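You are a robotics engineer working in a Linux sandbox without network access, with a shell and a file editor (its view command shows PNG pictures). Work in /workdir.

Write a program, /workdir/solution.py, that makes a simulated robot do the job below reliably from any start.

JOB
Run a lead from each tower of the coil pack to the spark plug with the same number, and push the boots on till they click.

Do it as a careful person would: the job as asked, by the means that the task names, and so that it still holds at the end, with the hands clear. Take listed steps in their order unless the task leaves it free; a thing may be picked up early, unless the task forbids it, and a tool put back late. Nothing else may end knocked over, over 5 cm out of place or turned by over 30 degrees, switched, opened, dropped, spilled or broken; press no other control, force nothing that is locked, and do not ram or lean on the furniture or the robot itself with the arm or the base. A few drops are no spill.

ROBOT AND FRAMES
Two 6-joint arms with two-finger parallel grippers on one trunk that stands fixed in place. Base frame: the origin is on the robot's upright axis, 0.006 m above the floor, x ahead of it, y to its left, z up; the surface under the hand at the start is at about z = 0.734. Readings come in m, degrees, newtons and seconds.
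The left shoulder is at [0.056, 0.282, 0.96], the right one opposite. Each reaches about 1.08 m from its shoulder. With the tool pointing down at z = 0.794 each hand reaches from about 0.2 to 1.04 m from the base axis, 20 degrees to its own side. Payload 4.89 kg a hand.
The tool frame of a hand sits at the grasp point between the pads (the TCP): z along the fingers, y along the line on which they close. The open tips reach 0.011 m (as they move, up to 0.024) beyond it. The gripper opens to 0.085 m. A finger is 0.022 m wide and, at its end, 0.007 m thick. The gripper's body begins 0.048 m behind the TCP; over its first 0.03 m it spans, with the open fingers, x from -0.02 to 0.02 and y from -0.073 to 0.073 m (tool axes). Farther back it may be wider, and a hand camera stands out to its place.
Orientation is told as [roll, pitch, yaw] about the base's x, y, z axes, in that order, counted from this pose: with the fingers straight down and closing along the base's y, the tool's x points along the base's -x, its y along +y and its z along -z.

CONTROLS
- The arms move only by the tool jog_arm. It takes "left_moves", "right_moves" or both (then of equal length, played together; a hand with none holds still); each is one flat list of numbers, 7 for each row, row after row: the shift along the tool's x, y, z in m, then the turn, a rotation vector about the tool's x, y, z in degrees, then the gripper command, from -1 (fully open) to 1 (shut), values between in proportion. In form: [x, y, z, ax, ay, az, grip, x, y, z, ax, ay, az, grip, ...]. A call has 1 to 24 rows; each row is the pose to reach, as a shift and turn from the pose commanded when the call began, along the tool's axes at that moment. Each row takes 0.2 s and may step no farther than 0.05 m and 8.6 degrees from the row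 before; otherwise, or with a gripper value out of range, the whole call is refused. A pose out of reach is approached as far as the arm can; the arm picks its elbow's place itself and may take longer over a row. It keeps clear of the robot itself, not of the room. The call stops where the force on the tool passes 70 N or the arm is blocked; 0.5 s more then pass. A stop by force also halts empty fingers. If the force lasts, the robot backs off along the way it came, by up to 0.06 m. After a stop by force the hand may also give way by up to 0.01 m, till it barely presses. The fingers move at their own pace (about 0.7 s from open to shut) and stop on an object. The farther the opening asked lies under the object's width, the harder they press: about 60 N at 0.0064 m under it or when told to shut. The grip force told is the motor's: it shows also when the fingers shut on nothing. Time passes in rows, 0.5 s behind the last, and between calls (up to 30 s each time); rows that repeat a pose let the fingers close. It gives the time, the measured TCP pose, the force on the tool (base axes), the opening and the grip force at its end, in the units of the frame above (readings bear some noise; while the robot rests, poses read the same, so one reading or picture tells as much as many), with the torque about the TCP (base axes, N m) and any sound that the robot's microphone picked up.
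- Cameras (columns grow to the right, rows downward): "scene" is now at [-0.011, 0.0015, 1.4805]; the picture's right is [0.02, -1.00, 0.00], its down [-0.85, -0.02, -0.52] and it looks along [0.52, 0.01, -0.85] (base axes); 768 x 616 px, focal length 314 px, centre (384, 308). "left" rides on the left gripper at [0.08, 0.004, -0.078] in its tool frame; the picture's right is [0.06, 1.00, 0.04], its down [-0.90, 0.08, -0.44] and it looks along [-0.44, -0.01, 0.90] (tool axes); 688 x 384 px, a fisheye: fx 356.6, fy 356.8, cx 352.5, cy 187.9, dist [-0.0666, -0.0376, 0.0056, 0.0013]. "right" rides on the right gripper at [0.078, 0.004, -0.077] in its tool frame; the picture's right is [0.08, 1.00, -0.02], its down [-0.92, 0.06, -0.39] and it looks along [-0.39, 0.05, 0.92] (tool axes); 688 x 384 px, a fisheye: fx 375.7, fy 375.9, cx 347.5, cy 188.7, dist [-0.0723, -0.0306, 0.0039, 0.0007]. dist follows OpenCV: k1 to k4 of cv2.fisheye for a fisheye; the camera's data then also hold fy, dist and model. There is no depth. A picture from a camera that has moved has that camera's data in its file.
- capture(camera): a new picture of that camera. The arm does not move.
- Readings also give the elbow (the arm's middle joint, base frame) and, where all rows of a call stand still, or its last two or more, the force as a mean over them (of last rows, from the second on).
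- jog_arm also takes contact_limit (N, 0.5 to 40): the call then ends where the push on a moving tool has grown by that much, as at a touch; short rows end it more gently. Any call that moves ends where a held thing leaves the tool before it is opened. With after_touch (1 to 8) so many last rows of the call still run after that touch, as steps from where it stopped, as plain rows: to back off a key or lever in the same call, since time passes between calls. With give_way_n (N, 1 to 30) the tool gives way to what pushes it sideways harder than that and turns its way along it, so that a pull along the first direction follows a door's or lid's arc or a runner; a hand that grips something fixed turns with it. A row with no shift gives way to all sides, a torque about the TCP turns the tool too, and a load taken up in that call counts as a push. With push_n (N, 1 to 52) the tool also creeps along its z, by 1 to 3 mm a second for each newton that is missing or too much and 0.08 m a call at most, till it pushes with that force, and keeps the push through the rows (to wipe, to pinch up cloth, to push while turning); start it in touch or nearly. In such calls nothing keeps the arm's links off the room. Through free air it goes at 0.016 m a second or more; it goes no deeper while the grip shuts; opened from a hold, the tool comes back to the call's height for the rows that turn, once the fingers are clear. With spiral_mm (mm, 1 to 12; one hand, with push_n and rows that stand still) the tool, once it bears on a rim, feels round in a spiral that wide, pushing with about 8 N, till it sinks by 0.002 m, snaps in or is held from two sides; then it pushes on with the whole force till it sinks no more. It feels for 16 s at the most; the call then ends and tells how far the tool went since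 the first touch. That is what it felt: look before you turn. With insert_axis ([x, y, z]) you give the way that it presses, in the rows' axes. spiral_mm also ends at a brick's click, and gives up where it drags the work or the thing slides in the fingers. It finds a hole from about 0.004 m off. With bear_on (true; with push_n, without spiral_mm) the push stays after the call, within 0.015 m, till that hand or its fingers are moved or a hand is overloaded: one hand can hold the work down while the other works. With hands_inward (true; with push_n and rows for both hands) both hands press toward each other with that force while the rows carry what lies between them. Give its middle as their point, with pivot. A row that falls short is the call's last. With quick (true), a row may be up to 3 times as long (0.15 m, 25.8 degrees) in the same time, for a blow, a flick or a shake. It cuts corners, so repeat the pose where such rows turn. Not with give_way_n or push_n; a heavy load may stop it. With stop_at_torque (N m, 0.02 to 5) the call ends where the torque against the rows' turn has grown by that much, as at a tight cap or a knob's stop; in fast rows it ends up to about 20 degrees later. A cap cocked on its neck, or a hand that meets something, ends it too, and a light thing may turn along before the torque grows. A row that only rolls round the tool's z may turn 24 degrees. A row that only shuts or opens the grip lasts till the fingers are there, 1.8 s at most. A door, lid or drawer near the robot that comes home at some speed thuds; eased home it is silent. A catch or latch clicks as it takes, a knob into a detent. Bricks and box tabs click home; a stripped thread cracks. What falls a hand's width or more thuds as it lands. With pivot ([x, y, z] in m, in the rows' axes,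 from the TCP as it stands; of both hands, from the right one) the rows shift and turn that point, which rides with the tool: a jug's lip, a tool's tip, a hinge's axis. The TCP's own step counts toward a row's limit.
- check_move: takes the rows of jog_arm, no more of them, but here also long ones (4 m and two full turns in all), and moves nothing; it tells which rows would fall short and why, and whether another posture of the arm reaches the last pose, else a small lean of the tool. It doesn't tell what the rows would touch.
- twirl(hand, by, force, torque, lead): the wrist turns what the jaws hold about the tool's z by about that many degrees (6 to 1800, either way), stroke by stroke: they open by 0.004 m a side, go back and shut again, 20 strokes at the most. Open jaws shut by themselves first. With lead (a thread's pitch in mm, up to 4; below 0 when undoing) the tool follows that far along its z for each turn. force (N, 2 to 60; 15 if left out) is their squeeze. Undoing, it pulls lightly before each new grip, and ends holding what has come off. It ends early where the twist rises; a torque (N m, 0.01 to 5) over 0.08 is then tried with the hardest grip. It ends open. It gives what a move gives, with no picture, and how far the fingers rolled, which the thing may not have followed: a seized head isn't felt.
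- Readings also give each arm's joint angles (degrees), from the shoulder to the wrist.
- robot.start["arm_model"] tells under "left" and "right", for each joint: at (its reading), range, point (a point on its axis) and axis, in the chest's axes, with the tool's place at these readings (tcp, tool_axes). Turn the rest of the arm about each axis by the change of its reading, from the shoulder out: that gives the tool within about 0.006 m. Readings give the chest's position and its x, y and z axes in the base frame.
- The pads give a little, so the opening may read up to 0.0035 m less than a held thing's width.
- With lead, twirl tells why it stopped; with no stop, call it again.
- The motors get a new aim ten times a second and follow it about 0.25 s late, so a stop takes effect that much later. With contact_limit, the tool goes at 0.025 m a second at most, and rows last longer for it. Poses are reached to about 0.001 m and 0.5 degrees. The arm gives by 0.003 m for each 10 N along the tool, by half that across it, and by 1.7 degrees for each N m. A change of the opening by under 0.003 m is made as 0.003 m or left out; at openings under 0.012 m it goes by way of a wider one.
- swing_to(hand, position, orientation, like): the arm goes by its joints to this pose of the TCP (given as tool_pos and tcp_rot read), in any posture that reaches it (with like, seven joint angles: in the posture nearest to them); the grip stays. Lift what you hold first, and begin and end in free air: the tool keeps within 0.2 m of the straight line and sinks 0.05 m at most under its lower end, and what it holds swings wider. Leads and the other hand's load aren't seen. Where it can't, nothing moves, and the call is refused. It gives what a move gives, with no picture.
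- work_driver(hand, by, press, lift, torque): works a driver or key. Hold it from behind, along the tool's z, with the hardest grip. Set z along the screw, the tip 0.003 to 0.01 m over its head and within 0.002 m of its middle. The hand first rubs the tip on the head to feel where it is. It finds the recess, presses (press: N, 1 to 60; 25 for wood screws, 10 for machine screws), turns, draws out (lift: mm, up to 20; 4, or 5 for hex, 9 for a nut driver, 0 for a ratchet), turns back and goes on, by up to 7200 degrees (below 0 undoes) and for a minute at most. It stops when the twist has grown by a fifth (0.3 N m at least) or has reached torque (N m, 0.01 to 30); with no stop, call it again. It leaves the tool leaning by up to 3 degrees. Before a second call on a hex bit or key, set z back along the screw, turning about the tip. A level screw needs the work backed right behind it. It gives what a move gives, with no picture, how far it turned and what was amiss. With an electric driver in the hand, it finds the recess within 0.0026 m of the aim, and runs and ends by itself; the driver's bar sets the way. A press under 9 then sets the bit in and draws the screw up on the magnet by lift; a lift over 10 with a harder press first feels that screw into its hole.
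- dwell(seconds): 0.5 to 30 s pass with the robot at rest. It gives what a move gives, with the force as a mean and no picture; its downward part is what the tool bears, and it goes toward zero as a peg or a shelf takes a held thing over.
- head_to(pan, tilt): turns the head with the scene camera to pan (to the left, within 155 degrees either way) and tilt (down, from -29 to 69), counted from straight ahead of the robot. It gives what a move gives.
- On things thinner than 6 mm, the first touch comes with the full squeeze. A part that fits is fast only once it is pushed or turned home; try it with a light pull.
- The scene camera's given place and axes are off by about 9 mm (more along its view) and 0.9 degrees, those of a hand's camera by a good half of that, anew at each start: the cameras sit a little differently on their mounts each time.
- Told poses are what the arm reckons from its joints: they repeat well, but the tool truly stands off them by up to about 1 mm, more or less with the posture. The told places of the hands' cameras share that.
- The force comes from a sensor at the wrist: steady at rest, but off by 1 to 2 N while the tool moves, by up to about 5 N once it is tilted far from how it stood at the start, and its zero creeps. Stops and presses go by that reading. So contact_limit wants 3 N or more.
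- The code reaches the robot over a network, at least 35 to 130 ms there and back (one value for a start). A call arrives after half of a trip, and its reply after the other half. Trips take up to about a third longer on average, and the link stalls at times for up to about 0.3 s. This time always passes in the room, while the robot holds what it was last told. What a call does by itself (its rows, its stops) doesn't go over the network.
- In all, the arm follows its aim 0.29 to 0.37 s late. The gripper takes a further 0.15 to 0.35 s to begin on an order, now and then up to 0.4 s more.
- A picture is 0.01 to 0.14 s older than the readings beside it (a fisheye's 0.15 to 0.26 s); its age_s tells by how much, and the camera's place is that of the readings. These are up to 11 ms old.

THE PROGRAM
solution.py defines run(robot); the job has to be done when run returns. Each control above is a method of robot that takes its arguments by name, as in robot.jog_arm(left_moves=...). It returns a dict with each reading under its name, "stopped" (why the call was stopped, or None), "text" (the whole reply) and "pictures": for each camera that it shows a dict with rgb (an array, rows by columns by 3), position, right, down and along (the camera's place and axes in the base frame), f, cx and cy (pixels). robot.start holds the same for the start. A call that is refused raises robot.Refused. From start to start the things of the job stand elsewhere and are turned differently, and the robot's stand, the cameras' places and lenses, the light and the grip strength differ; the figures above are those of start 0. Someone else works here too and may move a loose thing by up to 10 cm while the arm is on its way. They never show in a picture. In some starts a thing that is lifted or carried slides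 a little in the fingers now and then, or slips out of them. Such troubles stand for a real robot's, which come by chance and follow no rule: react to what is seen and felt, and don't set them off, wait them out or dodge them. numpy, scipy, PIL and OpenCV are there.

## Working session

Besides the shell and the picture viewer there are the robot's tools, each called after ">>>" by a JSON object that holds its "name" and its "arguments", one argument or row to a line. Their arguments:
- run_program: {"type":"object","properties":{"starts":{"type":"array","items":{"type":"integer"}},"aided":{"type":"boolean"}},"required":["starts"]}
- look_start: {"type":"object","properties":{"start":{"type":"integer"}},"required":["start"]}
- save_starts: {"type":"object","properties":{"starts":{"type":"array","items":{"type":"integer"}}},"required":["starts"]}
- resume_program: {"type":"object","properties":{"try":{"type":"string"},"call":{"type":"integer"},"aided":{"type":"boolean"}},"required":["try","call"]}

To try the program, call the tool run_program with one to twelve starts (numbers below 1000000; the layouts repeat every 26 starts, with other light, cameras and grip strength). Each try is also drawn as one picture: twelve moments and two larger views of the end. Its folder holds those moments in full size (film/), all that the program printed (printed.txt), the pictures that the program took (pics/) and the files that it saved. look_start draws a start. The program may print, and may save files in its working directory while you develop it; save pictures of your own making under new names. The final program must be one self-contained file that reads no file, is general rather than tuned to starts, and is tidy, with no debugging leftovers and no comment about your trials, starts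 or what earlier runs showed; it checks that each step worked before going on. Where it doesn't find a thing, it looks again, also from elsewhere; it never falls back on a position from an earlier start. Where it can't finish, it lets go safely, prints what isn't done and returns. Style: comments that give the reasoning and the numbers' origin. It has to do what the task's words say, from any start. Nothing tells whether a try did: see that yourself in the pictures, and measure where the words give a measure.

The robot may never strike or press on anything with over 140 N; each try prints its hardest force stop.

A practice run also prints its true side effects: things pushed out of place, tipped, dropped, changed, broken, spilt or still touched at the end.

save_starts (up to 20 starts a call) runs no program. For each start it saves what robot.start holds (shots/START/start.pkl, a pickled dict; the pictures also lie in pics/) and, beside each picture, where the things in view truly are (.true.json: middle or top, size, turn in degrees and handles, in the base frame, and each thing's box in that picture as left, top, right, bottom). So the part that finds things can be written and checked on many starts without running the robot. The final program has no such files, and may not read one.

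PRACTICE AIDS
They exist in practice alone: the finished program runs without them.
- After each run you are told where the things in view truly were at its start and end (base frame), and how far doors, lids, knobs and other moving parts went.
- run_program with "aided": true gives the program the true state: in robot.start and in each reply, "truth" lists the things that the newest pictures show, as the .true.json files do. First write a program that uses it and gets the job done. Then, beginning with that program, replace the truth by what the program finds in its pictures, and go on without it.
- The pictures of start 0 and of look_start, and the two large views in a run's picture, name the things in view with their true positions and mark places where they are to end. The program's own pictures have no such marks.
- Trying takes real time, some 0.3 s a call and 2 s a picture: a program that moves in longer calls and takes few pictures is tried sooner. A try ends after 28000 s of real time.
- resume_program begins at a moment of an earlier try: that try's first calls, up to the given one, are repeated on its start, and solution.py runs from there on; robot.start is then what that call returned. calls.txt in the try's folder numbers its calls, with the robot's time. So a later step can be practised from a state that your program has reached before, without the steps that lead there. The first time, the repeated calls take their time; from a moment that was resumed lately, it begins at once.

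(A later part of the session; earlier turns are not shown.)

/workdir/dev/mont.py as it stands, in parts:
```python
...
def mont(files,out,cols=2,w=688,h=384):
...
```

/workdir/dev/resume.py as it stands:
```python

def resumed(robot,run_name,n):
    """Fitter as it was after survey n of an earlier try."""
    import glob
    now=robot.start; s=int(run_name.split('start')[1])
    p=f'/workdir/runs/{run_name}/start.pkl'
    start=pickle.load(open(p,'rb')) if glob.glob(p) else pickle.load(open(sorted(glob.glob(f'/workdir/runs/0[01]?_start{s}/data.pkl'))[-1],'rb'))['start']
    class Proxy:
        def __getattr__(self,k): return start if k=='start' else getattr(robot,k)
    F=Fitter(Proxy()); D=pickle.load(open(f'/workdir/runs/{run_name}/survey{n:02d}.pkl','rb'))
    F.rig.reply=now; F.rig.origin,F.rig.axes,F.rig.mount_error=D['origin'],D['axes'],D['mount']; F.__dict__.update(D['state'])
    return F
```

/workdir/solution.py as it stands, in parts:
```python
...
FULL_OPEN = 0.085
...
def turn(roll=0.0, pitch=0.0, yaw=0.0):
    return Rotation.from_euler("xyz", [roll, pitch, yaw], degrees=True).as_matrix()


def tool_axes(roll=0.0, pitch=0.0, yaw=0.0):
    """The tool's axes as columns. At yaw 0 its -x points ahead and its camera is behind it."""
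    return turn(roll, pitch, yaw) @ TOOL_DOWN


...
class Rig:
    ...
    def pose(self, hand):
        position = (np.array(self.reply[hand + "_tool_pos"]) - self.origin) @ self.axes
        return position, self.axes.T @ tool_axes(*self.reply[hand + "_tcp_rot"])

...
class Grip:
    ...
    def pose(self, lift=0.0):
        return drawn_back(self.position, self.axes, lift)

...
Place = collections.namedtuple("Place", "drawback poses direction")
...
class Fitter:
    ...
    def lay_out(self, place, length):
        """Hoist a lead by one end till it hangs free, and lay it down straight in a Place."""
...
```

>>> {"name": "run_program", "arguments": {
  "starts": [49,53,54,55,59,65,46,47]
}}

```text
start 49: the program ran to its end; ended at 715 s after 531 calls; force stops 0; side effects: none; picture: runs/028_start49/film.png
truly, at the start (base frame, m): plug lead middle [0.334, -0.063, 0.741]; lead boot middle [0.333, 0.203, 0.745], turned -167.0 degrees; lead boot middle [0.32, -0.328, 0.745], turned -4.0 degrees; plug lead middle [0.492, -0.128, 0.741]; lead boot middle [0.427, 0.126, 0.745], turned -166.0 degrees; lead boot middle [0.494, -0.388, 0.745], turned -12.0 degrees; plug lead middle [0.369, 0.033, 0.745]; lead boot middle [0.438, 0.26, 0.745], turned -154.0 degrees; lead boot middle [0.34, -0.224, 0.746], turned 1.0 degrees; plug lead middle [0.463, -0.135, 0.742]; lead boot middle [0.502, 0.04, 0.746], turned 180.0 degrees; lead boot middle [0.418, -0.311, 0.745], turned -16.0 degrees; lead chart middle [0.78, -0.402, 0.863], turned -102.0 degrees
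truly, at the end (base frame, m): plug lead middle [0.452, -0.089, 0.786]; lead boot middle [0.586, 0.078, 0.796], turned 25.0 degrees; lead boot middle [0.512, -0.294, 0.796], turned 27.0 degrees; plug lead middle [0.47, -0.01, 0.782]; lead boot middle [0.602, 0.156, 0.796], turned 75.0 degrees; lead boot middle [0.528, -0.216, 0.796], turned 68.0 degrees; plug lead middle [0.449, -0.132, 0.774]; lead boot middle [0.57, -0.001, 0.796], turned 81.0 degrees; lead boot middle [0.504, -0.333, 0.796], turned 77.0 degrees; plug lead middle [0.449, -0.15, 0.781]; lead boot middle [0.555, -0.079, 0.796], turned 66.0 degrees; lead boot middle [0.52, -0.255, 0.796], turned 98.0 degrees
                                                                                                                                                                                                                                                                                                                                                                                                                                                                                                                                                                                                                                                                                                                                                                                                                                                                                                                                                                                                                                                                                                                                                                                                                                                                                                                                                                                                                                                                                                                                                                                                                                                                                                                                                                                 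                                                                                                                                                                                                                                                                                                                                                                                                                                                                                                                                                                                                                                                                                                                                                                                                                 .

start 53: the program ran to its end; ended at 638 s after 502 calls; force stops 0; side effects: none; picture: runs/028_start53/film.png
truly, at the start (base frame, m): plug lead middle [0.345, 0.02, 0.753]; lead boot middle [0.435, 0.265, 0.757], turned -26.0 degrees; lead boot middle [0.326, -0.24, 0.757], turned -175.0 degrees; plug lead middle [0.391, -0.104, 0.753]; lead boot middle [0.488, 0.14, 0.757], turned 102.0 degrees; lead boot middle [0.351, -0.363, 0.757], turned 178.0 degrees; plug lead middle [0.58, -0.007, 0.753]; lead boot middle [0.572, 0.256, 0.757], turned -171.0 degrees; lead boot middle [0.557, -0.27, 0.757], turned 172.0 degrees; plug lead middle [0.514, -0.171, 0.753]; lead boot middle [0.54, 0.012, 0.757], turned -12.0 degrees; lead boot middle [0.513, -0.355, 0.757], turned -175.0 degrees; lead chart middle [0.77, -0.395, 0.89], turned -112.0 degrees
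truly, at the end (base frame, m): plug lead middle [0.484, -0.052, 0.799]; lead boot middle [0.616, 0.116, 0.808], turned 75.0 degrees; lead boot middle [0.544, -0.257, 0.808], turned 89.0 degrees; plug lead middle [0.499, 0.026, 0.795]; lead boot middle [0.63, 0.194, 0.808], turned -69.0 degrees; lead boot middle [0.559, -0.178, 0.808], turned -146.0 degrees; plug lead middle [0.462, -0.11, 0.786]; lead boot middle [0.6, 0.038, 0.808], turned -13.0 degrees; lead boot middle [0.537, -0.296, 0.808], turned -124.0 degrees; plug lead middle [0.479, -0.114, 0.794]; lead boot middle [0.585, -0.041, 0.808], turned -90.0 degrees; lead boot middle [0.552, -0.218, 0.808], turned -135.0 degrees
                                                                                                                                                                                                                                                                                                                                                                                                                                                                                                                                                                                                                                                                                                                                                                                                                                                                                                                                                                                                                                                                                                                                                                                                                                                                                                                                                                                                                                                                                                                                                                                                                                                                                                                                                                         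                                                                                                                                                                                                                                                                                                                                                                                                                                                                                                                                                                                                                                                                                                                                                                                                                         .

start 54: the program ran to its end; ended at 539 s after 436 calls; force stops 0; side effects: none; picture: runs/028_start54/film.png
truly, at the start (base frame, m): plug lead middle [0.423, 0.044, 0.737]; lead boot middle [0.403, 0.305, 0.741], turned -166.0 degrees; lead boot middle [0.382, -0.215, 0.741], turned -16.0 degrees; plug lead middle [0.467, -0.101, 0.739]; lead boot middle [0.391, 0.151, 0.743], turned -126.0 degrees; lead boot middle [0.492, -0.363, 0.741], turned -2.0 degrees; plug lead middle [0.569, -0.184, 0.737]; lead boot middle [0.534, 0.079, 0.741], turned -171.0 degrees; lead boot middle [0.603, -0.447, 0.741], turned -168.0 degrees; plug lead middle [0.595, -0.078, 0.737]; lead boot middle [0.616, 0.105, 0.741], turned -123.0 degrees; lead boot middle [0.601, -0.257, 0.741], turned 6.0 degrees; lead chart middle [0.88, -0.391, 0.865], turned -98.0 degrees
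truly, at the end (base frame, m): plug lead middle [0.53, -0.113, 0.779]; lead boot middle [0.632, 0.079, 0.792], turned 16.0 degrees; lead boot middle [0.629, -0.3, 0.792], turned -107.0 degrees; plug lead middle [0.534, -0.03, 0.776]; lead boot middle [0.633, 0.159, 0.792], turned 88.0 degrees; lead boot middle [0.629, -0.22, 0.792], turned 91.0 degrees; plug lead middle [0.522, -0.171, 0.767]; lead boot middle [0.631, -0.001, 0.792], turned 57.0 degrees; lead boot middle [0.628, -0.34, 0.792], turned -96.0 degrees; plug lead middle [0.541, -0.17, 0.782]; lead boot middle [0.631, -0.081, 0.792], turned -50.0 degrees; lead boot middle [0.629, -0.261, 0.792], turned 92.0 degrees
                                                                                                                                                                                                                                                                                                                                                                                                                                                                                                                                                                                                                                                                                                                                                                                                                                                                                                                                                                                                                                                                                                                                                                                                                                                                                                                                                                                                                                                                                                                                                                                                                                                                                                                                                                               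                                                                                                                                                                                                                                                                                                                                                                                                                                                                                                                                                                                                                                                                                                                                                                                                                   .

start 55: the program ran to its end; ended at 824 s after 562 calls; force stops 0; side effects: none; picture: runs/028_start55/film.png
truly, at the start (base frame, m): plug lead middle [0.469, -0.094, 0.744]; lead boot middle [0.402, 0.16, 0.748], turned -160.0 degrees; lead boot middle [0.476, -0.357, 0.748], turned -7.0 degrees; plug lead middle [0.493, -0.022, 0.744]; lead boot middle [0.423, 0.235, 0.748], turned -166.0 degrees; lead boot middle [0.562, -0.278, 0.748], turned -175.0 degrees; plug lead middle [0.537, -0.1, 0.747]; lead boot middle [0.487, 0.155, 0.748], turned -180.0 degrees; lead boot middle [0.673, -0.319, 0.748], turned 45.0 degrees; plug lead middle [0.712, -0.146, 0.744]; lead boot middle [0.593, -0.004, 0.748], turned 64.0 degrees; lead boot middle [0.797, -0.308, 0.748], turned -174.0 degrees
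truly, at the end (base frame, m): plug lead middle [0.582, -0.143, 0.778]; lead boot middle [0.648, 0.049, 0.799], turned 89.0 degrees; lead boot middle [0.728, -0.281, 0.799], turned 126.0 degrees; plug lead middle [0.575, -0.081, 0.79]; lead boot middle [0.629, 0.126, 0.799], turned -76.0 degrees; lead boot middle [0.718, -0.243, 0.799], turned -77.0 degrees; plug lead middle [0.561, -0.004, 0.787]; lead boot middle [0.611, 0.204, 0.799], turned -75.0 degrees; lead boot middle [0.7, -0.165, 0.799], turned -77.0 degrees; plug lead middle [0.601, -0.143, 0.785]; lead boot middle [0.667, -0.029, 0.799], turned -51.0 degrees; lead boot middle [0.709, -0.204, 0.799], turned -81.0 degrees
                                                                                                                                                                                                                                                                                                                                                                                                                                                                                                                                                                                                                                                                                                                                                                                                                                                                                                                                                                                                                                                                                                                                                                                                                                                                                                                                                                                                                                                                                                                                                                                                                                                                                                                                                                         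                                                                                                                                                                                                                                                                                                                                                                                                                                                                                                                                                                                                                                                                                                                                                                                                                         .

start 59: the program ran to its end; ended at 536 s after 447 calls; force stops 0; side effects: none; picture: runs/028_start59/film.png
truly, at the start (base frame, m): plug lead middle [0.51, 0.042, 0.754]; lead boot middle [0.465, 0.305, 0.758], turned 14.0 degrees; lead boot middle [0.55, -0.222, 0.758], turned 8.0 degrees; plug lead middle [0.483, -0.06, 0.754]; lead boot middle [0.409, 0.193, 0.758], turned -155.0 degrees; lead boot middle [0.499, -0.324, 0.758], turned -2.0 degrees; plug lead middle [0.56, -0.01, 0.756]; lead boot middle [0.465, 0.239, 0.76], turned -79.0 degrees; lead boot middle [0.673, -0.251, 0.759], turned -133.0 degrees; plug lead middle [0.637, -0.109, 0.754]; lead boot middle [0.597, 0.073, 0.758], turned 169.0 degrees; lead boot middle [0.653, -0.295, 0.758], turned 137.0 degrees
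truly, at the end (base frame, m): plug lead middle [0.57, -0.133, 0.788]; lead boot middle [0.644, 0.056, 0.809], turned -75.0 degrees; lead boot middle [0.711, -0.277, 0.809], turned -8.0 degrees; plug lead middle [0.569, -0.072, 0.8]; lead boot middle [0.628, 0.134, 0.809], turned 118.0 degrees; lead boot middle [0.703, -0.238, 0.809], turned 115.0 degrees; plug lead middle [0.553, 0.006, 0.796]; lead boot middle [0.612, 0.212, 0.809], turned -48.0 degrees; lead boot middle [0.687, -0.159, 0.809], turned 141.0 degrees; plug lead middle [0.588, -0.131, 0.795]; lead boot middle [0.66, -0.023, 0.809], turned -42.0 degrees; lead boot middle [0.695, -0.199, 0.809], turned 115.0 degrees
                                                                                                                                                                                                                                                                                                                                                                                                                                                                                                                                                                                                                                                                                                                                                                                                                                                                                                                                                                                                                                                                                                                                                                                                                                                                                                                                                                                                                                                                                                                                                                                                                                                                                                                                                                           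                                                                                                                                                                                                                                                                                                                                                                                                                                                                                                                                                                                                                                                                                                                                                                                                                       .

start 65: the program ran to its end; ended at 585 s after 455 calls; force stops 0; side effects: none; picture: runs/028_start65/film.png
truly, at the start (base frame, m): plug lead middle [0.38, -0.008, 0.753]; lead boot middle [0.487, 0.229, 0.757], turned -35.0 degrees; lead boot middle [0.385, -0.259, 0.757], turned -152.0 degrees; plug lead middle [0.477, -0.213, 0.753]; lead boot middle [0.481, 0.054, 0.757], turned 179.0 degrees; lead boot middle [0.474, -0.48, 0.757], turned 0.0 degrees; plug lead middle [0.624, -0.02, 0.753]; lead boot middle [0.682, 0.24, 0.757], turned 157.0 degrees; lead boot middle [0.59, -0.285, 0.757], turned -4.0 degrees; plug lead middle [0.538, -0.155, 0.753]; lead boot middle [0.543, 0.031, 0.757], turned -3.0 degrees; lead boot middle [0.546, -0.342, 0.757], turned -179.0 degrees; lead chart middle [0.815, -0.476, 0.881], turned -113.0 degrees
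truly, at the end (base frame, m): plug lead middle [0.497, -0.175, 0.784]; lead boot middle [0.628, -0.02, 0.808], turned -60.0 degrees; lead boot middle [0.584, -0.357, 0.808], turned -85.0 degrees; plug lead middle [0.515, -0.117, 0.792]; lead boot middle [0.638, 0.059, 0.808], turned 87.0 degrees; lead boot middle [0.59, -0.317, 0.808], turned 97.0 degrees; plug lead middle [0.525, -0.038, 0.796]; lead boot middle [0.648, 0.138, 0.808], turned -61.0 degrees; lead boot middle [0.6, -0.238, 0.808], turned 90.0 degrees; plug lead middle [0.513, -0.178, 0.801]; lead boot middle [0.618, -0.099, 0.808], turned -33.0 degrees; lead boot middle [0.595, -0.278, 0.808], turned -13.0 degrees
                                                                                                                                                                                                                                                                                                                                                                                                                                                                                                                                                                                                                                                                                                                                                                                                                                                                                                                                                                                                                                                                                                                                                                                                                                                                                                                                                                                                                                                                                                                                                                                                                                                                                                                                                                           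                                                                                                                                                                                                                                                                                                                                                                                                                                                                                                                                                                                                                                                                                                                                                                                                                       .

start 46: the program ran to its end; ended at 711 s after 545 calls; force stops 0; side effects: none; picture: runs/028_start46/film.png
truly, at the start (base frame, m): plug lead middle [0.426, 0.0, 0.752]; lead boot middle [0.356, 0.255, 0.757], turned -159.0 degrees; lead boot middle [0.455, -0.263, 0.757], turned 1.0 degrees; plug lead middle [0.468, 0.036, 0.752]; lead boot middle [0.4, 0.293, 0.757], turned -165.0 degrees; lead boot middle [0.538, -0.22, 0.757], turned 14.0 degrees; plug lead middle [0.595, -0.007, 0.752]; lead boot middle [0.508, 0.244, 0.757], turned -161.0 degrees; lead boot middle [0.681, -0.259, 0.757], turned 17.0 degrees; plug lead middle [0.493, 0.021, 0.752]; lead boot middle [0.444, 0.2, 0.757], turned 11.0 degrees; lead boot middle [0.568, -0.148, 0.757], turned 32.0 degrees
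truly, at the end (base frame, m): plug lead middle [0.569, -0.083, 0.793]; lead boot middle [0.626, 0.123, 0.807], turned 121.0 degrees; lead boot middle [0.702, -0.249, 0.807], turned -160.0 degrees; plug lead middle [0.552, -0.005, 0.799]; lead boot middle [0.611, 0.202, 0.807], turned 90.0 degrees; lead boot middle [0.686, -0.171, 0.807], turned -20.0 degrees; plug lead middle [0.569, -0.144, 0.785]; lead boot middle [0.642, 0.045, 0.807], turned 97.0 degrees; lead boot middle [0.71, -0.288, 0.807], turned 170.0 degrees; plug lead middle [0.585, -0.141, 0.797]; lead boot middle [0.658, -0.034, 0.807], turned -71.0 degrees; lead boot middle [0.694, -0.21, 0.807], turned 112.0 degrees
                                                                                                                                                                                                                                                                                                                                                                                                                                                                                                                                                                                                                                                                                                                                                                                                                                                                                                                                                                                                                                                                                                                                                                                                                                                                                                                                                                                                                                                                                                                                                                                                                                                                                                                                                                        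                                                                                                                                                                                                                                                                                                                                                                                                                                                                                                                                                                                                                                                                                                                                                                                                                          .

start 47: the program ran to its end; ended at 925 s after 649 calls; force stops 0; side effects: none; picture: runs/028_start47/film.png
truly, at the start (base frame, m): plug lead middle [0.478, 0.091, 0.74]; lead boot middle [0.491, 0.352, 0.745], turned 17.0 degrees; lead boot middle [0.408, -0.166, 0.745], turned -18.0 degrees; plug lead middle [0.377, -0.012, 0.74]; lead boot middle [0.481, 0.233, 0.745], turned -29.0 degrees; lead boot middle [0.301, -0.267, 0.745], turned 164.0 degrees; plug lead middle [0.604, -0.014, 0.74]; lead boot middle [0.603, 0.249, 0.745], turned -172.0 degrees; lead boot middle [0.535, -0.268, 0.745], turned -25.0 degrees; plug lead middle [0.501, -0.105, 0.74]; lead boot middle [0.579, 0.063, 0.745], turned -32.0 degrees; lead boot middle [0.469, -0.287, 0.745], turned 177.0 degrees; lead chart middle [0.797, -0.438, 0.871], turned -107.0 degrees
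truly, at the end (base frame, m): plug lead middle [0.52, 0.028, 0.782]; lead boot middle [0.659, 0.191, 0.795], turned -96.0 degrees; lead boot middle [0.574, -0.179, 0.795], turned 89.0 degrees; plug lead middle [0.501, -0.05, 0.786]; lead boot middle [0.641, 0.113, 0.795], turned -179.0 degrees; lead boot middle [0.556, -0.257, 0.795], turned 92.0 degrees; plug lead middle [0.477, -0.107, 0.773]; lead boot middle [0.623, 0.035, 0.795], turned 54.0 degrees; lead boot middle [0.547, -0.296, 0.795], turned 86.0 degrees; plug lead middle [0.494, -0.111, 0.781]; lead boot middle [0.605, -0.043, 0.795], turned -72.0 degrees; lead boot middle [0.565, -0.218, 0.795], turned 89.0 degrees
                                                                                                                                                                                                                                                                                                                                                                                                                                                                                                                                                                                                                                                                                                                                                                                                                                                                                                                                                                                                                                                                                                                                                                                                                                                                                                                                                                                                                                                                                                                                                                                                                                                                                                                                                                            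                                                                                                                                                                                                                                                                                                                                                                                                                                                                                                                                                                                                                                                                                                                                                                                                                      .
```

```bash
cd /workdir && cat > dev/tiny.sh <<'E'
for r in "$@"; do echo "##### $r"; grep "step \|MISS\|CAUGHT\|seated\|slid\|left the tool\|not on one\|mend\|done\|not fin\|Error\|thud" runs/$r/printed.txt | sed 's/^  \. step \([a-z]*\) \(.\).*/\n\1\2/; s/^  \. seated \(.\)[a-z]* \([0-9-]*\) \([0-9-]*\) \([0-9.-]*\).*/\1\2:\3N\/\4/; s/.*left the tool.*/SLIP/; s/.*REPLY.*thud.*/THUD/; s/^  \. //; s/a boot has slid.*/SLID/' | tr '\n' ' ' | sed 's/  / | /g'; echo; done
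E
sh dev/tiny.sh $(ls runs | grep ^028)
```

```text
##### 028_start46
 carry0 | carry0 | fit0 l1:55N/28.4 r1:54N/28.6 | carry2 | fit0 l1:32N/28.4 r1:51N/28.8 | fit1 l1:48N/28.5 r1:32N/29.0 | carry0 | fit0 l1:43N/28.3 r1:49N/28.2 done: all four leads are clicked on at both ends 
##### 028_start47
 carry0 | carry1 | fit0 l1:28N/28.7 r1:37N/28.1 | carry1 | fit1 l1:32N/28.4 r1:38N/28.5 | carry1 | fit1 SLIP CAUGHT | carry1 | fit1 l1:31N/28.5 r1:29N/27.8 | carry0 | fit0 l1:27N/28.4 r1:42N/29.0 done: all four leads are clicked on at both ends 
##### 028_start49
 hoist3 | carry3 | fit2 l1:13N/28.8 r1:18N/28.2 | fit2 l1:22N/29.1 r1:21N/27.9 | fit1 SLID | fit1 l1:23N/28.9 r1:22N/28.1 | carry0 | fit0 l1:21N/28.4 r1:14N/27.5 done: all four leads are clicked on at both ends 
##### 028_start53
 carry2 | carry2 | fit2 l1:23N/30.6 r1:20N/29.3 | fit0 SLID | fit0 l1:23N/30.9 r1:23N/28.7 | fit0 l1:26N/29.6 r1:15N/28.7 | fit0 l1:19N/30.8 r1:17N/29.4 done: all four leads are clicked on at both ends 
##### 028_start54
 hoist0 | carry2 | fit0 l1:7N/28.8 r1:12N/29.7 | fit0 l1:9N/31.0 r1:15N/29.7 | fit1 l1:11N/29.7 r1:21N/29.7 | fit0 l1:8N/29.7 r1:10N/29.9 done: all four leads are clicked on at both ends 
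##### 028_start55
 carry3 | fit1 l1:15N/28.8 r1:15N/30.6 | fit2 l1:16N/28.5 r1:14N/28.6 | drag0 | hoist0 | fit1 l1:21N/29.5 r1:17N/30.4 | hoist0 | hoist0 | fit0 l1:16N/28.3 r1:14N/27.5 done: all four leads are clicked on at both ends 
##### 028_start59
 carry0 | carry0 | fit3 l1:17N/28.5 r1:42N/27.9 | fit2 l1:23N/28.6 r1:34N/28.4 | fit0 l1:19N/29.0 r1:23N/28.2 | fit0 l1:18N/28.9 r1:25N/27.6 done: all four leads are clicked on at both ends 
##### 028_start65
 carry0 | carry3 | fit3 l1:28N/29.0 r1:29N/28.4 | fit2 l1:31N/28.3 r1:34N/27.8 | fit1 l1:28N/28.4 r1:26N/28.2 | fit0 l1:24N/28.3 r1:33N/28.3 done: all four leads are clicked on at both ends 
```

```bash
cd /workdir && python3 - <<'E'
import sys,glob; sys.path.insert(0,'dev')
from mont import mont
mont(sorted(glob.glob('runs/028_start55/map*.png'))[:9]+sorted(glob.glob('runs/028_start47/map*.png'))[2:11],'view/a.jpg',3,560,196)
E
cat parts/30_engine.py parts/35_labels.py; sed -n '1,60p;175,250p' parts/40_boots.py
```

```text
# ---------------------------------------------------------------------------------------------
# Finding the engine, calibrating the hand cameras, reading the labels
# ---------------------------------------------------------------------------------------------

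BENCH_GUESS = 0.74      # base z of the bench to within about 1 cm; the calibration measures it


def log_colours(rgb, blur):
    """In logarithms, differences between pixels depend neither on exposure nor on colour cast."""
    return np.log(cv2.GaussianBlur(rgb.astype(np.float32), (0, 0), blur) + 12)


def find_engine(camera):
    """(score, origin, yaw) of the bench frame, from the head camera, good to about 2 cm.

    Every place and heading is tried against the pattern of four yellow labels over white plugs,
    with four white labels on black beside them. The true place scores over 0.3.
    """
    cell = 0.004
    xs, ys = np.arange(0.3, 1.3, cell), np.arange(-0.9, 0.8, cell)
    red, green, blue = np.moveaxis(log_colours(camera.rgb, 0.8), -1, 0)

    def layer(image, height):
        return camera.sample(image, level_grid(xs, ys, BENCH_GUESS + height))

    def at(image, offset):
        shift = np.float32([[1, 0, offset[1] / cell], [0, 1, offset[0] / cell]])
        return cv2.warpAffine(image, shift, image.shape[::-1], borderMode=cv2.BORDER_REPLICATE,
                              flags=cv2.INTER_LINEAR | cv2.WARP_INVERSE_MAP)

    def beside(image, offset):
        return at(image, offset), at(image, -offset)

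    def all_of(maps):
        return (np.min(maps, 0) + np.mean(maps, 0)) / 2

    label_height = POST_HEIGHT + LABEL_OVER_POST["left"]
    grey = (red + green + blue) / 3
    yellow = cv2.blur(layer(green - blue - np.maximum(red - green - 0.2, 0), label_height), (5, 3))
    white = layer(np.minimum(np.minimum(red, green), blue), POST_HEIGHT)
    upper, lower = cv2.blur(layer(grey, label_height), (5, 3)), layer(grey, POST_HEIGHT)
    best = (-np.inf, None, None)
    for yaw in range(-54, 55, 2):
        ahead, left = turn(yaw=yaw).T[:2]
        plug = white - np.maximum(*beside(white, 0.016 * left))
        label = yellow - np.maximum(*beside(yellow, 0.03 * left)) + 0.3 * at(plug, -0.033 * ahead)
        plugs = all_of([at(label, k * ROW_PITCH["left"] * left) for k in (-1.5, -0.5, 0.5, 1.5)])
        tower = at(np.maximum(*beside(lower, 0.02 * left)), -0.012 * ahead)
        gap = np.minimum(*beside(upper, 0.02 * left)) - (upper + tower) / 2
        towers = all_of([at(gap, k * ROW_PITCH["right"] * left) for k in (-1, 0, 1)])
        # The camera's own error lets the coil pack appear up to 2 cm off beside the head.
        towers = at(cv2.dilate(towers, np.ones((11, 11))), ROW_MIDDLE["right"] * left)
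        score = np.sqrt(np.maximum(plugs, 0) * np.maximum(towers, 0))
        i, j = np.unravel_index(score.argmax(), score.shape)
        if score[i, j] > best[0]:
            best = (score[i, j], np.array([xs[i], ys[j], BENCH_GUESS]), yaw)
    return best


def match_stains(cameras, clear, height, cell, search):
    """Pairs (camera, bench point, other camera, bench point) that show the same stain."""
    half = 12
    grid = level_grid(np.arange(-0.44, 0.02, cell), np.arange(-0.8, 0.5, cell), height)
    flats, quality = [], []
    for camera in cameras:
        pixels = camera.project(grid)
        colours = read_pixels(log_colours(camera.rgb, 0.6), pixels)
        grey, redness = colours.mean(-1), colours[..., 0] - colours[..., 1]
        distance = norm(grid - camera.pos)
        # Use only bare bench (not dark, not orange), seen at less than 60 degrees' slant.
        bare = (read_pixels(clear[camera.name], pixels) > 0.99) & (camera.pos[2] > distance / 2)
        if bare.any():
            bare &= (grey > np.median(grey[bare]) - 0.7) & (redness < np.median(redness[bare]) + 0.3)
        bare = cv2.erode(bare.astype(np.uint8), np.ones((2 * half + 5,) * 2), borderValue=0)
        flats.append(cv2.GaussianBlur(grey, (0, 0), 0.8) - cv2.GaussianBlur(grey, (0, 0), 6))
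        quality.append((bare / distance).astype(np.float32))
    pairs, wide = [], half + search
    for r in range(wide, grid.shape[0] - wide, half):
        for c in range(wide, grid.shape[1] - wide, half):
            here = np.array([q[r, c] for q in quality])
            nearest = here.argmax()
            patch = flats[nearest][r - half:r + half + 1, c - half:c + half + 1]
            for other in np.flatnonzero(here):
                if other != nearest:
                    area = flats[other][r - wide:r + wide + 1, c - wide:c + wide + 1]
                    likeness, place = peak(cv2.matchTemplate(area, patch, cv2.TM_CCOEFF_NORMED))
                    if likeness > 0.7:
                        shift = np.r_[(place - search) * cell, 0]
                        pairs.append((nearest, grid[r, c], other, grid[r, c] + shift))
    return [np.array(column) for column in zip(*pairs)]


def calibrate(rig, raws):
    """Find how both hand cameras truly sit, and the bench's height; return points of bare bench.

    The told mounts are off by several mm, more than a boot forgives. A stain must lie at one place
    in all pictures; with the hands turned and tilted between them, that fixes all 13 unknowns.
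    """
    clear = {hand: rig.clear_view(hand, FULL_OPEN) for hand in HANDS}
    told = [raw.in_frame(rig.origin, rig.axes) for raw in raws]

    def cameras_for(unknowns):
        errors = dict(zip(HANDS, unknowns[:12].reshape(2, 6)))
        return [camera.remounted(errors[camera.name]) for camera in told]

    def poses_for(unknowns):
        cameras = cameras_for(unknowns)
        return np.array([c.pos for c in cameras]), np.array([c.axes for c in cameras])

    def landing_points(unknowns, sights):
        places, axes = poses_for(unknowns)
        points = []
        for index, own_rays in sights:
            rays = np.einsum("nij,nj->ni", axes[index], own_rays)
            points.append(places[index] + rays * (unknowns[12] - places[index, 2:]) / rays[:, 2:])
        return points

    def misfit(unknowns, sights):
        first, second = landing_points(unknowns, sights)
        return np.r_[(first - second)[:, :2].ravel() / 0.0004, unknowns / 0.01]

    unknowns = np.zeros(13)
    for cell, search in ((0.002, 16), (0.001, 4)):
        pairs = match_stains(cameras_for(unknowns), clear, unknowns[12], cell, search)
        if not pairs:
            return None
        places, axes = poses_for(unknowns)
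        sights = [(index, np.einsum("nij,ni->nj", axes[index], points - places[index]))
                  for index, points in (pairs[:2], pairs[2:])]
        for loss in ("soft_l1", "cauchy"):
            unknowns = least_squares(misfit, unknowns, args=(sights,), loss=loss, x_scale=0.01,
                                     max_nfev=25).x
    first, second = landing_points(unknowns, sights)
    agree = norm(first - second) < 0.001
    if agree.sum() < 300 or agree.mean() < 0.6:
        return None
    rig.mount_error.update(zip(HANDS, unknowns[:12].reshape(2, 6)))
    bench = rig.origin + first[agree] @ rig.axes.T
    rig.shift_frame(unknowns[12] * Z, 0.0)
    return bench


DIGITS = {1: ".##.. #.#.. ..#.. ..#.. ..#.. ..#.. #####",
          2: ".###. #...# ....# ...#. ..#.. .#... #####",
          3: ".###. #...# ....# ..##. ....# #...# .###.",
          4: "...#. ..##. .#.#. #..#. ##### ...#. ...#."}


def upright_grid(half_width, half_height, cell):
    """Offsets in a plane facing the robot, laid out as the rows and columns of a picture."""
    ups, lefts = (np.linspace(half, -half, round(2 * half / cell) + 1)
                  for half in (half_height, half_width))
    return ups[:, None, None] * Z + lefts[None, :, None] * Y


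def row_of_labels(x, y, z, yaw, pitch):
    return np.array([x, y, z]) + np.outer([1.5, 0.5, -0.5, -1.5], turn(yaw=yaw)[:, 1]) * pitch


def label_images(hand, cameras):
    """Images in which the labels are bright: yellowness for the plugs, whiteness for the towers."""
    weights = np.float32([0, 1, -1] if hand == "left" else [0.1, 0.1, 0.2])
    return [log_colours(camera.rgb, 0.6) @ weights for camera in cameras]


def search_labels(hand, cameras, reach, swing):
    """The row's pose at which all four labels stand out from their surround in every picture."""
    half = np.r_[0, LABEL_SIZE[hand]] / 2
    rim = np.array([(0, -1, -1), (0, -1, 0), (0, -1, 1), (0, 1, -1), (0, 1, 0), (0, 1, 1)])
    inner, outer = rim * (half - 0.003), rim * (half + (0, 0.004, -0.003))
    inner, outer = np.r_[inner, inner[[0, 2, 3, 5]]], np.r_[outer, (inner + 0.007 * rim * Z)[[0, 2, 3, 5]]]
    ticks = np.arange(-reach, reach, 0.003)
    shifts = level_grid(ticks, ticks, 0.0).reshape(-1, 1, 1, 3)
    images = label_images(hand, cameras)
    best = (-np.inf, None)
    for yaw in np.arange(-swing, swing + 0.1, 1.5):
        pose = np.array([0, ROW_MIDDLE[hand], POST_HEIGHT + LABEL_OVER_POST[hand], yaw,
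                         ROW_PITCH[hand]])
        middles = shifts + row_of_labels(*pose)[:, None]
        score = sum(np.tanh(3 * (c.sample(image, middles + inner) - c.sample(image, middles + outer)))
                    for c, image in zip(cameras, images)).mean((1, 2))
        if score.max() > best[0]:
            best = (score.max(), pose + np.r_[shifts[score.argmax()].ravel(), 0, 0])
    return best[1]


def fit_labels(hand, cameras, pose):
    """The row's pose (x, y, z, yaw, pitch) from the labels' outlines; None if they disagree."""
    cell = 0.0005
    outside = np.max(np.abs(upright_grid(0.015, 0.015, cell)[..., 1:])
                     - np.array(LABEL_SIZE[hand]) / 2, -1)
    outline = (-outside * np.exp(-(outside / 0.0015) ** 2)).astype(np.float32)
    window = upright_grid(0.023, 0.023, cell)
    images = label_images(hand, cameras)
    for _ in range(2):
        axes, pixels = turn(yaw=pose[3]), []
        for camera, image in zip(cameras, images):
            for middle in row_of_labels(*pose):
                score = cv2.matchTemplate(camera.sample(image, middle + window @ axes.T), outline,
                                          cv2.TM_CCOEFF)
                down, right = (peak(score)[1] - (len(score) - 1) / 2) * cell
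                pixels.append(camera.project(middle - axes @ (0, right, down)))

        def misfit(guess):
            return np.ravel([c.project(row_of_labels(*guess)) for c in cameras]) - np.ravel(pixels)

        pose = least_squares(misfit, pose, loss="soft_l1", x_scale=(1, 1, 1, 300, 1)).x
    return pose if np.percentile(np.abs(misfit(pose)), 80) < 1.5 else None


def read_numbers(hand, cameras, pose):
    """The labels' numbers from left to right; None if they can't be read."""
    glyphs = np.array([[mark == "#" for mark in rows.replace(" ", "")] for rows in DIGITS.values()])
    box = upright_grid(*np.array(LABEL_SIZE[hand]) * (0.24, 0.36), 0.0003) @ turn(yaw=pose[3]).T
    inks = []
    for middle in row_of_labels(*pose):
        grey = sum(camera.sample(camera.rgb, middle + box).mean(-1) for camera in cameras)
        inks.append(-cv2.resize(grey, (5, 7), interpolation=cv2.INTER_AREA).ravel())
    likeness = np.corrcoef(inks, glyphs)[:4, 4:]
    labels, digits = linear_sum_assignment(-likeness)
    return [int(digit) + 1 for digit in digits] if likeness[labels, digits].min() > 0.4 else None


# ---------------------------------------------------------------------------------------------
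# Seeing boots and cables
# ---------------------------------------------------------------------------------------------

class Boot:
    """A cylinder that ends in a cone at the cable. Its axis points from that tail to the mouth."""
    RIMS = np.array([(x, radius * np.cos(angle), radius * np.sin(angle))
                     for x, radius in ((BOOT_HALF, 0.0084), (-0.0163, 0.0084), (-BOOT_HALF, 0.0052))
                     for angle in np.linspace(0, 2 * np.pi, 32, endpoint=False)])

    def __init__(self, centre, axis, size=1.0):
        self.centre, self.axis, self.size = np.asarray(centre, float), unit(axis), size
        side = unit(np.cross(Z, self.axis))
        self.axes = np.column_stack([self.axis, side, np.cross(self.axis, side)])
        self.mouth, self.tail = self.place(np.outer((1, -1), BOOT_HALF * X))

    def place(self, own_points):
        return self.centre + self.size * own_points @ self.axes.T

    def changed(self, change):
        """Shifted along, across and up, swung and tipped (radians), and grown by these six."""
        return Boot(self.centre + self.axes @ change[:3], self.axes @ (1, *change[3:5]),
                    self.size + change[5])

    def in_frame(self, origin, axes):
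        return Boot((self.centre - origin) @ axes, self.axis @ axes, self.size)

    def covers(self, centres):
        """Whether boots with these centres would take up this one's place."""
        own = (centres - self.centre) @ self.axes
        return np.all(np.abs(own) < (0.04, 0.013, 0.025), axis=-1)

    def outline(self, camera):
        """Points round the silhouette, in the boot's own axes, and its outward normals there."""
        pixels = camera.project(self.place(self.RIMS))
        hull = cv2.convexHull(pixels.astype(np.float32), returnPoints=False).ravel()
        hull = np.r_[hull, hull[0]]
        sides = np.diff(pixels[hull], axis=0)
        run = np.r_[0, np.cumsum(norm(sides))]
        marks = (np.arange(80) + 0.5) / 80 * run[-1]
        points = np.column_stack([np.interp(marks, run, column) for column in self.RIMS[hull].T])
        return points, unit(sides[np.searchsorted(run, marks) - 1])[:, ::-1] * (1, -1)


def fit_boot(guess, views, freedom, searches):
    """Fit a boot's silhouette to the dark-to-bright edges in views of (camera, clear mask).

    `freedom` tells how far each of the six terms of Boot.changed may go, `searches` how far (m)
    edges are sought in each pass. Returns the boot and the share of its outline that was found.
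    """
    if not views:
        return guess, 0.0
    greys = [log_colours(camera.rgb.mean(-1), 0.7) for camera, _ in views]
    change = np.zeros(6)

    def offsets(terms):
        boot = guess.changed(terms)
        return np.concatenate([((camera.project(boot.place(points)) - pixels) * normals).sum(-1)
                               for camera, points, pixels, normals in edges])

            self._lift(camera, likely[z], z, back=True) for z in self.LEVELS)))
            for camera, flat in zip(self.cameras, self.flats)]
        likeliest = functools.reduce(np.maximum, likely.values()) + 1e-6
        cable, height, weights = np.zeros((3, *self.SHAPE), np.float32)
        for z, orange in zip(self.LEVELS, self.orange):
            rival = 1 - np.max([self._lift(camera, rest, z)
                                for camera, rest in zip(self.cameras, unexplained)], 0)
            orange = orange * np.clip(2 - (rival - likely[z]) / 0.1, 0, 1)
            weight = (likely[z] / likeliest) ** 16 * (orange + 0.01) + 1e-9
            cable += weight * orange
            height += weight * z
            weights += weight
        return cable / weights, height / weights

    def find_boots(self):
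        """Dark bars of a boot's size that continue a cable, confirmed by their outlines."""
        tails = self.cable_points()
        tails[:, 2] = np.maximum(tails[:, 2], BOOT_RADIUS)
        body = level_grid(np.arange(0.014, 0.053, 0.006), [-0.006, 0.006], 0.0).reshape(-1, 3)
        rim = np.r_[body * (1, 2.2, 1), level_grid([0.06], [-0.006, 0.0, 0.006], 0.0)[0]]
        body = np.r_[body, np.outer([0.005, 0.008, 0.011, 0.05], X)]
        guesses = []
        for yaw in range(0, 360, 10):
            axes = turn(yaw=yaw)
            ends = tails[(self.read(self.cable, tails - 0.006 * axes[:, 0]) > 0.4)
                         & (self.read(self.cable, tails + 0.016 * axes[:, 0]) < 0.5)]
            contrast = self._mean_of(self.grey, ends, rim @ axes.T) \
                - self._mean_of(self.grey, ends, body @ axes.T)
            guesses += [(value, *(end + (BOOT_HALF + 0.001) * axes[:, 0]), *axes[:, 0])
                        for value, end in zip(contrast, ends) if value > 0.2]
        guesses = np.reshape(sorted(guesses, reverse=True), (-1, 7))
        fits = []
        while len(guesses) and len(fits) < 40:
            guess = Boot(guesses[0, 1:4], guesses[0, 4:])
            fits.append(fit_boot(guess, self.views_of(guess), (0.004,) * 3 + (0.2, 0.2, 0.01),
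                                 (0.005, 0.002)))
            fits[-1][0].info = (guesses[0, 0], fits[-1][1])
            guesses = guesses[~(guess.covers(guesses[:, 1:4]) & (guesses[:, 4:] @ guess.axis > 0))]
        boots = []
        for boot, found in sorted(fits, key=lambda fit: -fit[1]):
            if found > 0.7 and abs(boot.size - 1) < 0.13 \
                    and not any(other.covers(boot.centre) for other in boots):
                boots.append(boot)
        return boots

    def boot_on(self, post):
        """The boot that sits on a post, fully or part of the way; None if there is none.

        Black on the dark engine, it is told by where its cable ends on the post's axis.
        """
        tails = post - np.outer(POST_SEAT + 2 * BOOT_HALF + np.arange(-6, 26) / 1000, X)
        stretch = np.outer(np.arange(1, 7) / 1000, X)
        step = np.max([self._mean_of(self.orange, tails + aside, -stretch)
                       - self._mean_of(self.orange, tails + aside, stretch)
                       for aside in box_points((0, -0.002, -0.002), (0, 0.002, 0.002), 0.002)], 0)
        log("on post", post, tails[step.argmax()][0].round(3), step.max().round(2))
        return Boot(tails[step.argmax()] + BOOT_HALF * X, X) if step.max() > 0.35 else None

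    def _mean_of(self, volume, places, offsets):
        points = places[:, None] + offsets
        level = np.interp(points[..., 2], self.LEVELS, np.arange(len(self.LEVELS)))
        return ndimage.map_coordinates(volume, [level, *np.moveaxis(self.cells(points), -1, 0)],
                                       order=1).mean(1)

    def views_of(self, boot):
        """The pictures that show most of a boot."""
        views = []
        for camera, flat in zip(self.cameras, self.flats):
            rays = np.linspace(boot.tail, boot.mouth, 8) - camera.pos
            if self.read(flat, camera.pos - rays * camera.pos[2] / rays[:, 2:])[:, 2].mean() > 0.6:
                views.append((camera, self.clear[camera.name]))
        return views
```

View /workdir/view/a.jpg

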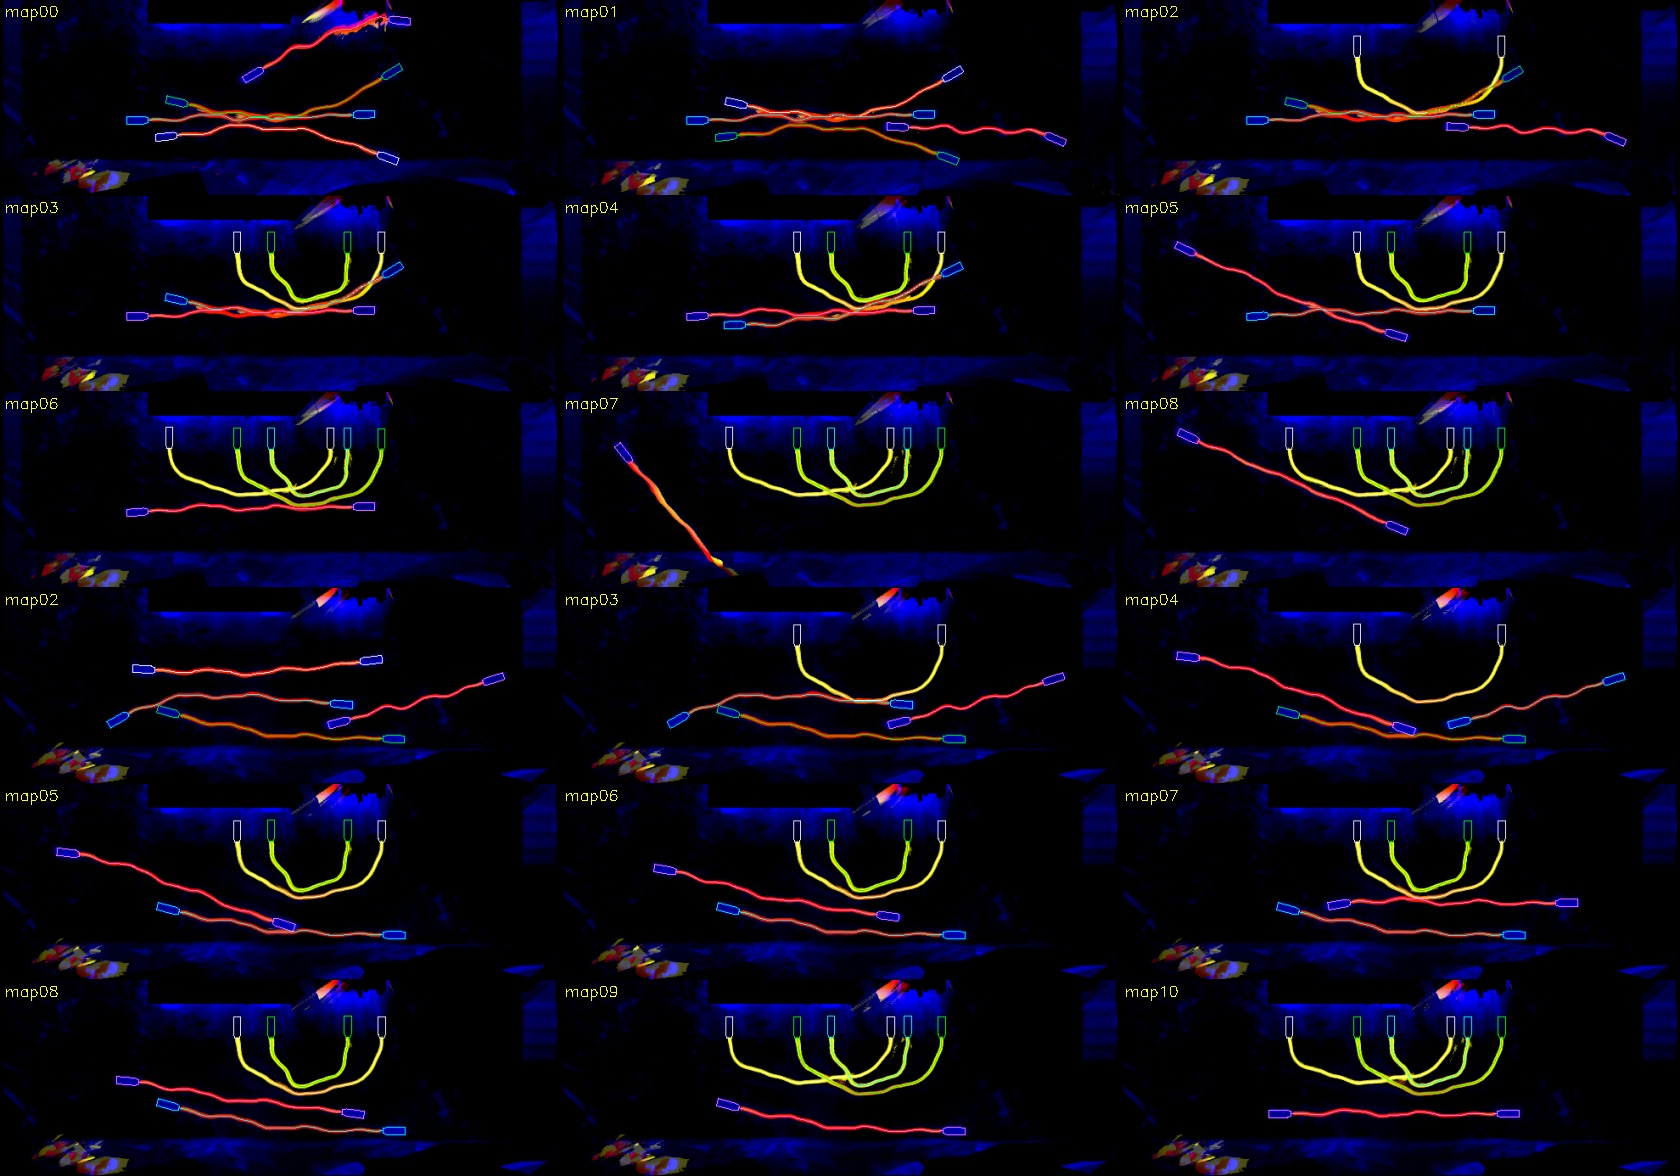

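```bash
cd /workdir && for r in runs/028_*; do awk -v r=$r '/step hoist/{print r; print p; print; f=1; next} {if(/moves/)p=$0} f&&/ L /{print} /plans/{f=0}' $r/printed.txt; done | sed 's/array//g; s/np.float64//g; s/[(,)]//g; s/  */ /g' | cut -c1-170; grep "=== survey [67]" runs/028_start55/printed.txt; awk '$2>560 && $2<660 && $4!="capture"' runs/028_start55/calls.txt | awk '{printf "%s:%s ", $1,$2}'
```

```text
runs/028_start49
 . moves [0.717 0 'carry' 0.641 0 'hoist' 0.584 0 'hoist' 0.227 3 'drag' 0.121 3 'hoist']
 . step hoist 3 ['l' [-0.23 0.19 0.009] 127 [] True] [[-0.272 0.354] 135] 94
 . L 0.488 0.488 0.0 0.9 [[-0.312 0.118 0.009] 106 [-0.228 -0.409 0.009] -82]
 . L 0.33 0.33 0.0 2.5 [[-0.122 -0.013 0.01 ] 72 [-0.136 -0.377 0.009] -95]
 . L 0.489 0.489 0.0 1.1 [[-0.214 0.057 0.009] 115 [-0.046 -0.438 0.009] -91]
 . L 0.472 0.472 0.0 3.1 [[-0.273 0.353 0.009] 138 [-0.254 -0.149 0.009] -79]
runs/028_start54
 . moves [0.191 0 'drag' 0.083 0 'hoist']
 . step hoist 0 ['l' [-0.062 0.067 0.01 ] 86 [-18 10 0] True] [[-0.224 0.243] 101] 98
 . L 0.489 0.489 0.0 1.2 [[-0.144 0.04 0.009] 99 [-0.069 -0.488 0.009] -81]
 . L 0.488 0.488 0.0 1.0 [[-0.288 0.111 0.01 ] 115 [-0.182 -0.405 0.008] -92]
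 . L 0.331 0.331 0.0 2.1 [[-0.216 0.243 0.009] 104 [-0.136 -0.116 0.009] -59]
 . L 0.489 0.489 0.0 1.1 [[-0.277 0.265 0.009] 105 [-0.293 -0.258 0.009] -105]
runs/028_start55
 . moves [0.355 0 'hoist']
 . step hoist 0 ['l' [-0.24 0.061 0.009] 90 [] False] [[-0.086 0.323] 64] 70
 . L 0.489 0.489 0.0 1.2 [[-0.222 0.195 0.009] 94 [-0.209 -0.339 0.009] -89]
 . L 0.489 0.489 0.0 0.8 [[-0.065 0.364 0.009] 64 [-0.266 -0.131 0.009] -107]
runs/028_start55
 . moves [0.259 0 'hoist']
 . step hoist 0 ['l' [-0.222 0.195 0.01 ] 94 [] True] [[-0.071 0.364] 68] 70
 . L 0.279 [[-0.084 0.368 0.009] 38 None]
runs/028_start55
 . moves [-0.158 0 'hoist']
 . step hoist 0 ['l' [-0.084 0.368 0.009] 38 [] True] [[-0.045 0.357] 65] 66
 . L 0.486 0.486 0.0 0.5 [[-0.044 0.357 0.01 ] 65 [-0.258 -0.133 0.01 ] -113]
=== survey 6 robot 554 real 1040 MB 377
=== survey 7 robot 636 real 1198 MB 377
403:562.0 405:564.8 406:567.8 407:569.4 408:570.3 409:589.8 410:592.1 411:594.9 412:600.4 413:606.0 414:608.1 415:609.1 416:610.1 417:613.0 418:614.6 419:615.9 420:617.7 421:619.5 422:620.8 423:623.4 424:625.5 427:627.5 430:629.7 433:631.8 436:633.6 439:635.6 442:641.3 443:643.3 445:646.2 446:648.9 447:650.5 448:651.5 
```

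```bash
cd /workdir && cat > dev/x.py <<'E'
def run(robot):
    F=resumed(robot,'028_start55',6); rig=F.rig; rig.opening={'left':0.0,'right':FULL_OPEN}
    jog=Rig.jog; n=[0]
    def jog2(self,rows,**o):
        r=jog(self,rows,**o); c=robot.capture(camera='scene'); n[0]+=1
        cv2.imwrite(f'my{n[0]:02d}.png',np.asarray(c['pictures']['scene']['rgb'])[...,::-1])
        print(n[0],round(rig.reply['time_s'],1),rig.pose('left')[0].round(3),[((np.array(x['centre'])-rig.origin)@rig.axes).round(3).tolist() for x in c['truth'] if x['name']=='lead boot' and abs(((np.array(x['centre'])-rig.origin)@rig.axes)[2]-.06)>.003])
        return r
    Rig.jog=jog2
    F.lay_out(Place(0,{'left':(np.array([-.071,.364,.029]),tool_axes(yaw=68))},turn(yaw=-20)@Y),.487)
    print(' '*2500+'.')
E
cat parts/*.py dev/tail.py dev/resume.py dev/x.py > solution.py
```

```text
(no output)
```

>>> {"name": "resume_program", "arguments": {
  "try": "028_start55",
  "call": 408,
  "aided": true
}}

```text
start 55: the program ran to its end; ended at 616 s after 20 calls; force stops 0; side effects: wj lead2 a is still touched; picture: runs/029_start55/film.png
truly, at the start (base frame, m): plug lead middle [0.469, -0.094, 0.744]; lead boot middle [0.402, 0.16, 0.748], turned -160.0 degrees; lead boot middle [0.476, -0.357, 0.748], turned -7.0 degrees; plug lead middle [0.493, -0.022, 0.744]; lead boot middle [0.423, 0.235, 0.748], turned -166.0 degrees; lead boot middle [0.562, -0.278, 0.748], turned -175.0 degrees; plug lead middle [0.537, -0.1, 0.747]; lead boot middle [0.487, 0.155, 0.748], turned -180.0 degrees; lead boot middle [0.673, -0.319, 0.748], turned 45.0 degrees; plug lead middle [0.712, -0.146, 0.744]; lead boot middle [0.593, -0.004, 0.748], turned 64.0 degrees; lead boot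 middle [0.797, -0.308, 0.748], turned -174.0 degrees
truly, at the end (base frame, m): plug lead middle [0.581, -0.143, 0.779]; lead boot middle [0.648, 0.049, 0.799], turned 90.0 degrees; lead boot middle [0.728, -0.281, 0.799], turned 126.0 degrees; plug lead middle [0.39, 0.231, 0.726]; lead boot middle [0.53, 0.435, 0.751], turned 133.0 degrees; lead boot middle [0.237, 0.1, 0.595], turned -149.0 degrees; plug lead middle [0.56, -0.005, 0.787]; lead boot middle [0.611, 0.204, 0.799], turned -76.0 degrees; lead boot middle [0.7, -0.165, 0.799], turned -77.0 degrees; plug lead middle [0.601, -0.143, 0.786]; lead boot middle [0.667, -0.029, 0.799], turned -54.0 degrees; lead boot middle [0.709, -0.204, 0.799], turned -80.0 degrees
                                                                                                                                                                                                                                                                                                                                                                                                                                                                                                                                                                                                                                                                                                                                                                                                                                                                                                                                                                                                                                                                                                                                                                                                                                                                                                                                                                                                                                                                                                                                                                                                                                                                                                                        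                                                                                                                                                                                                                                                                                                                                                                                                                                                                                                                                                                                                                                                                                                                                                                                                                                                                          .
```

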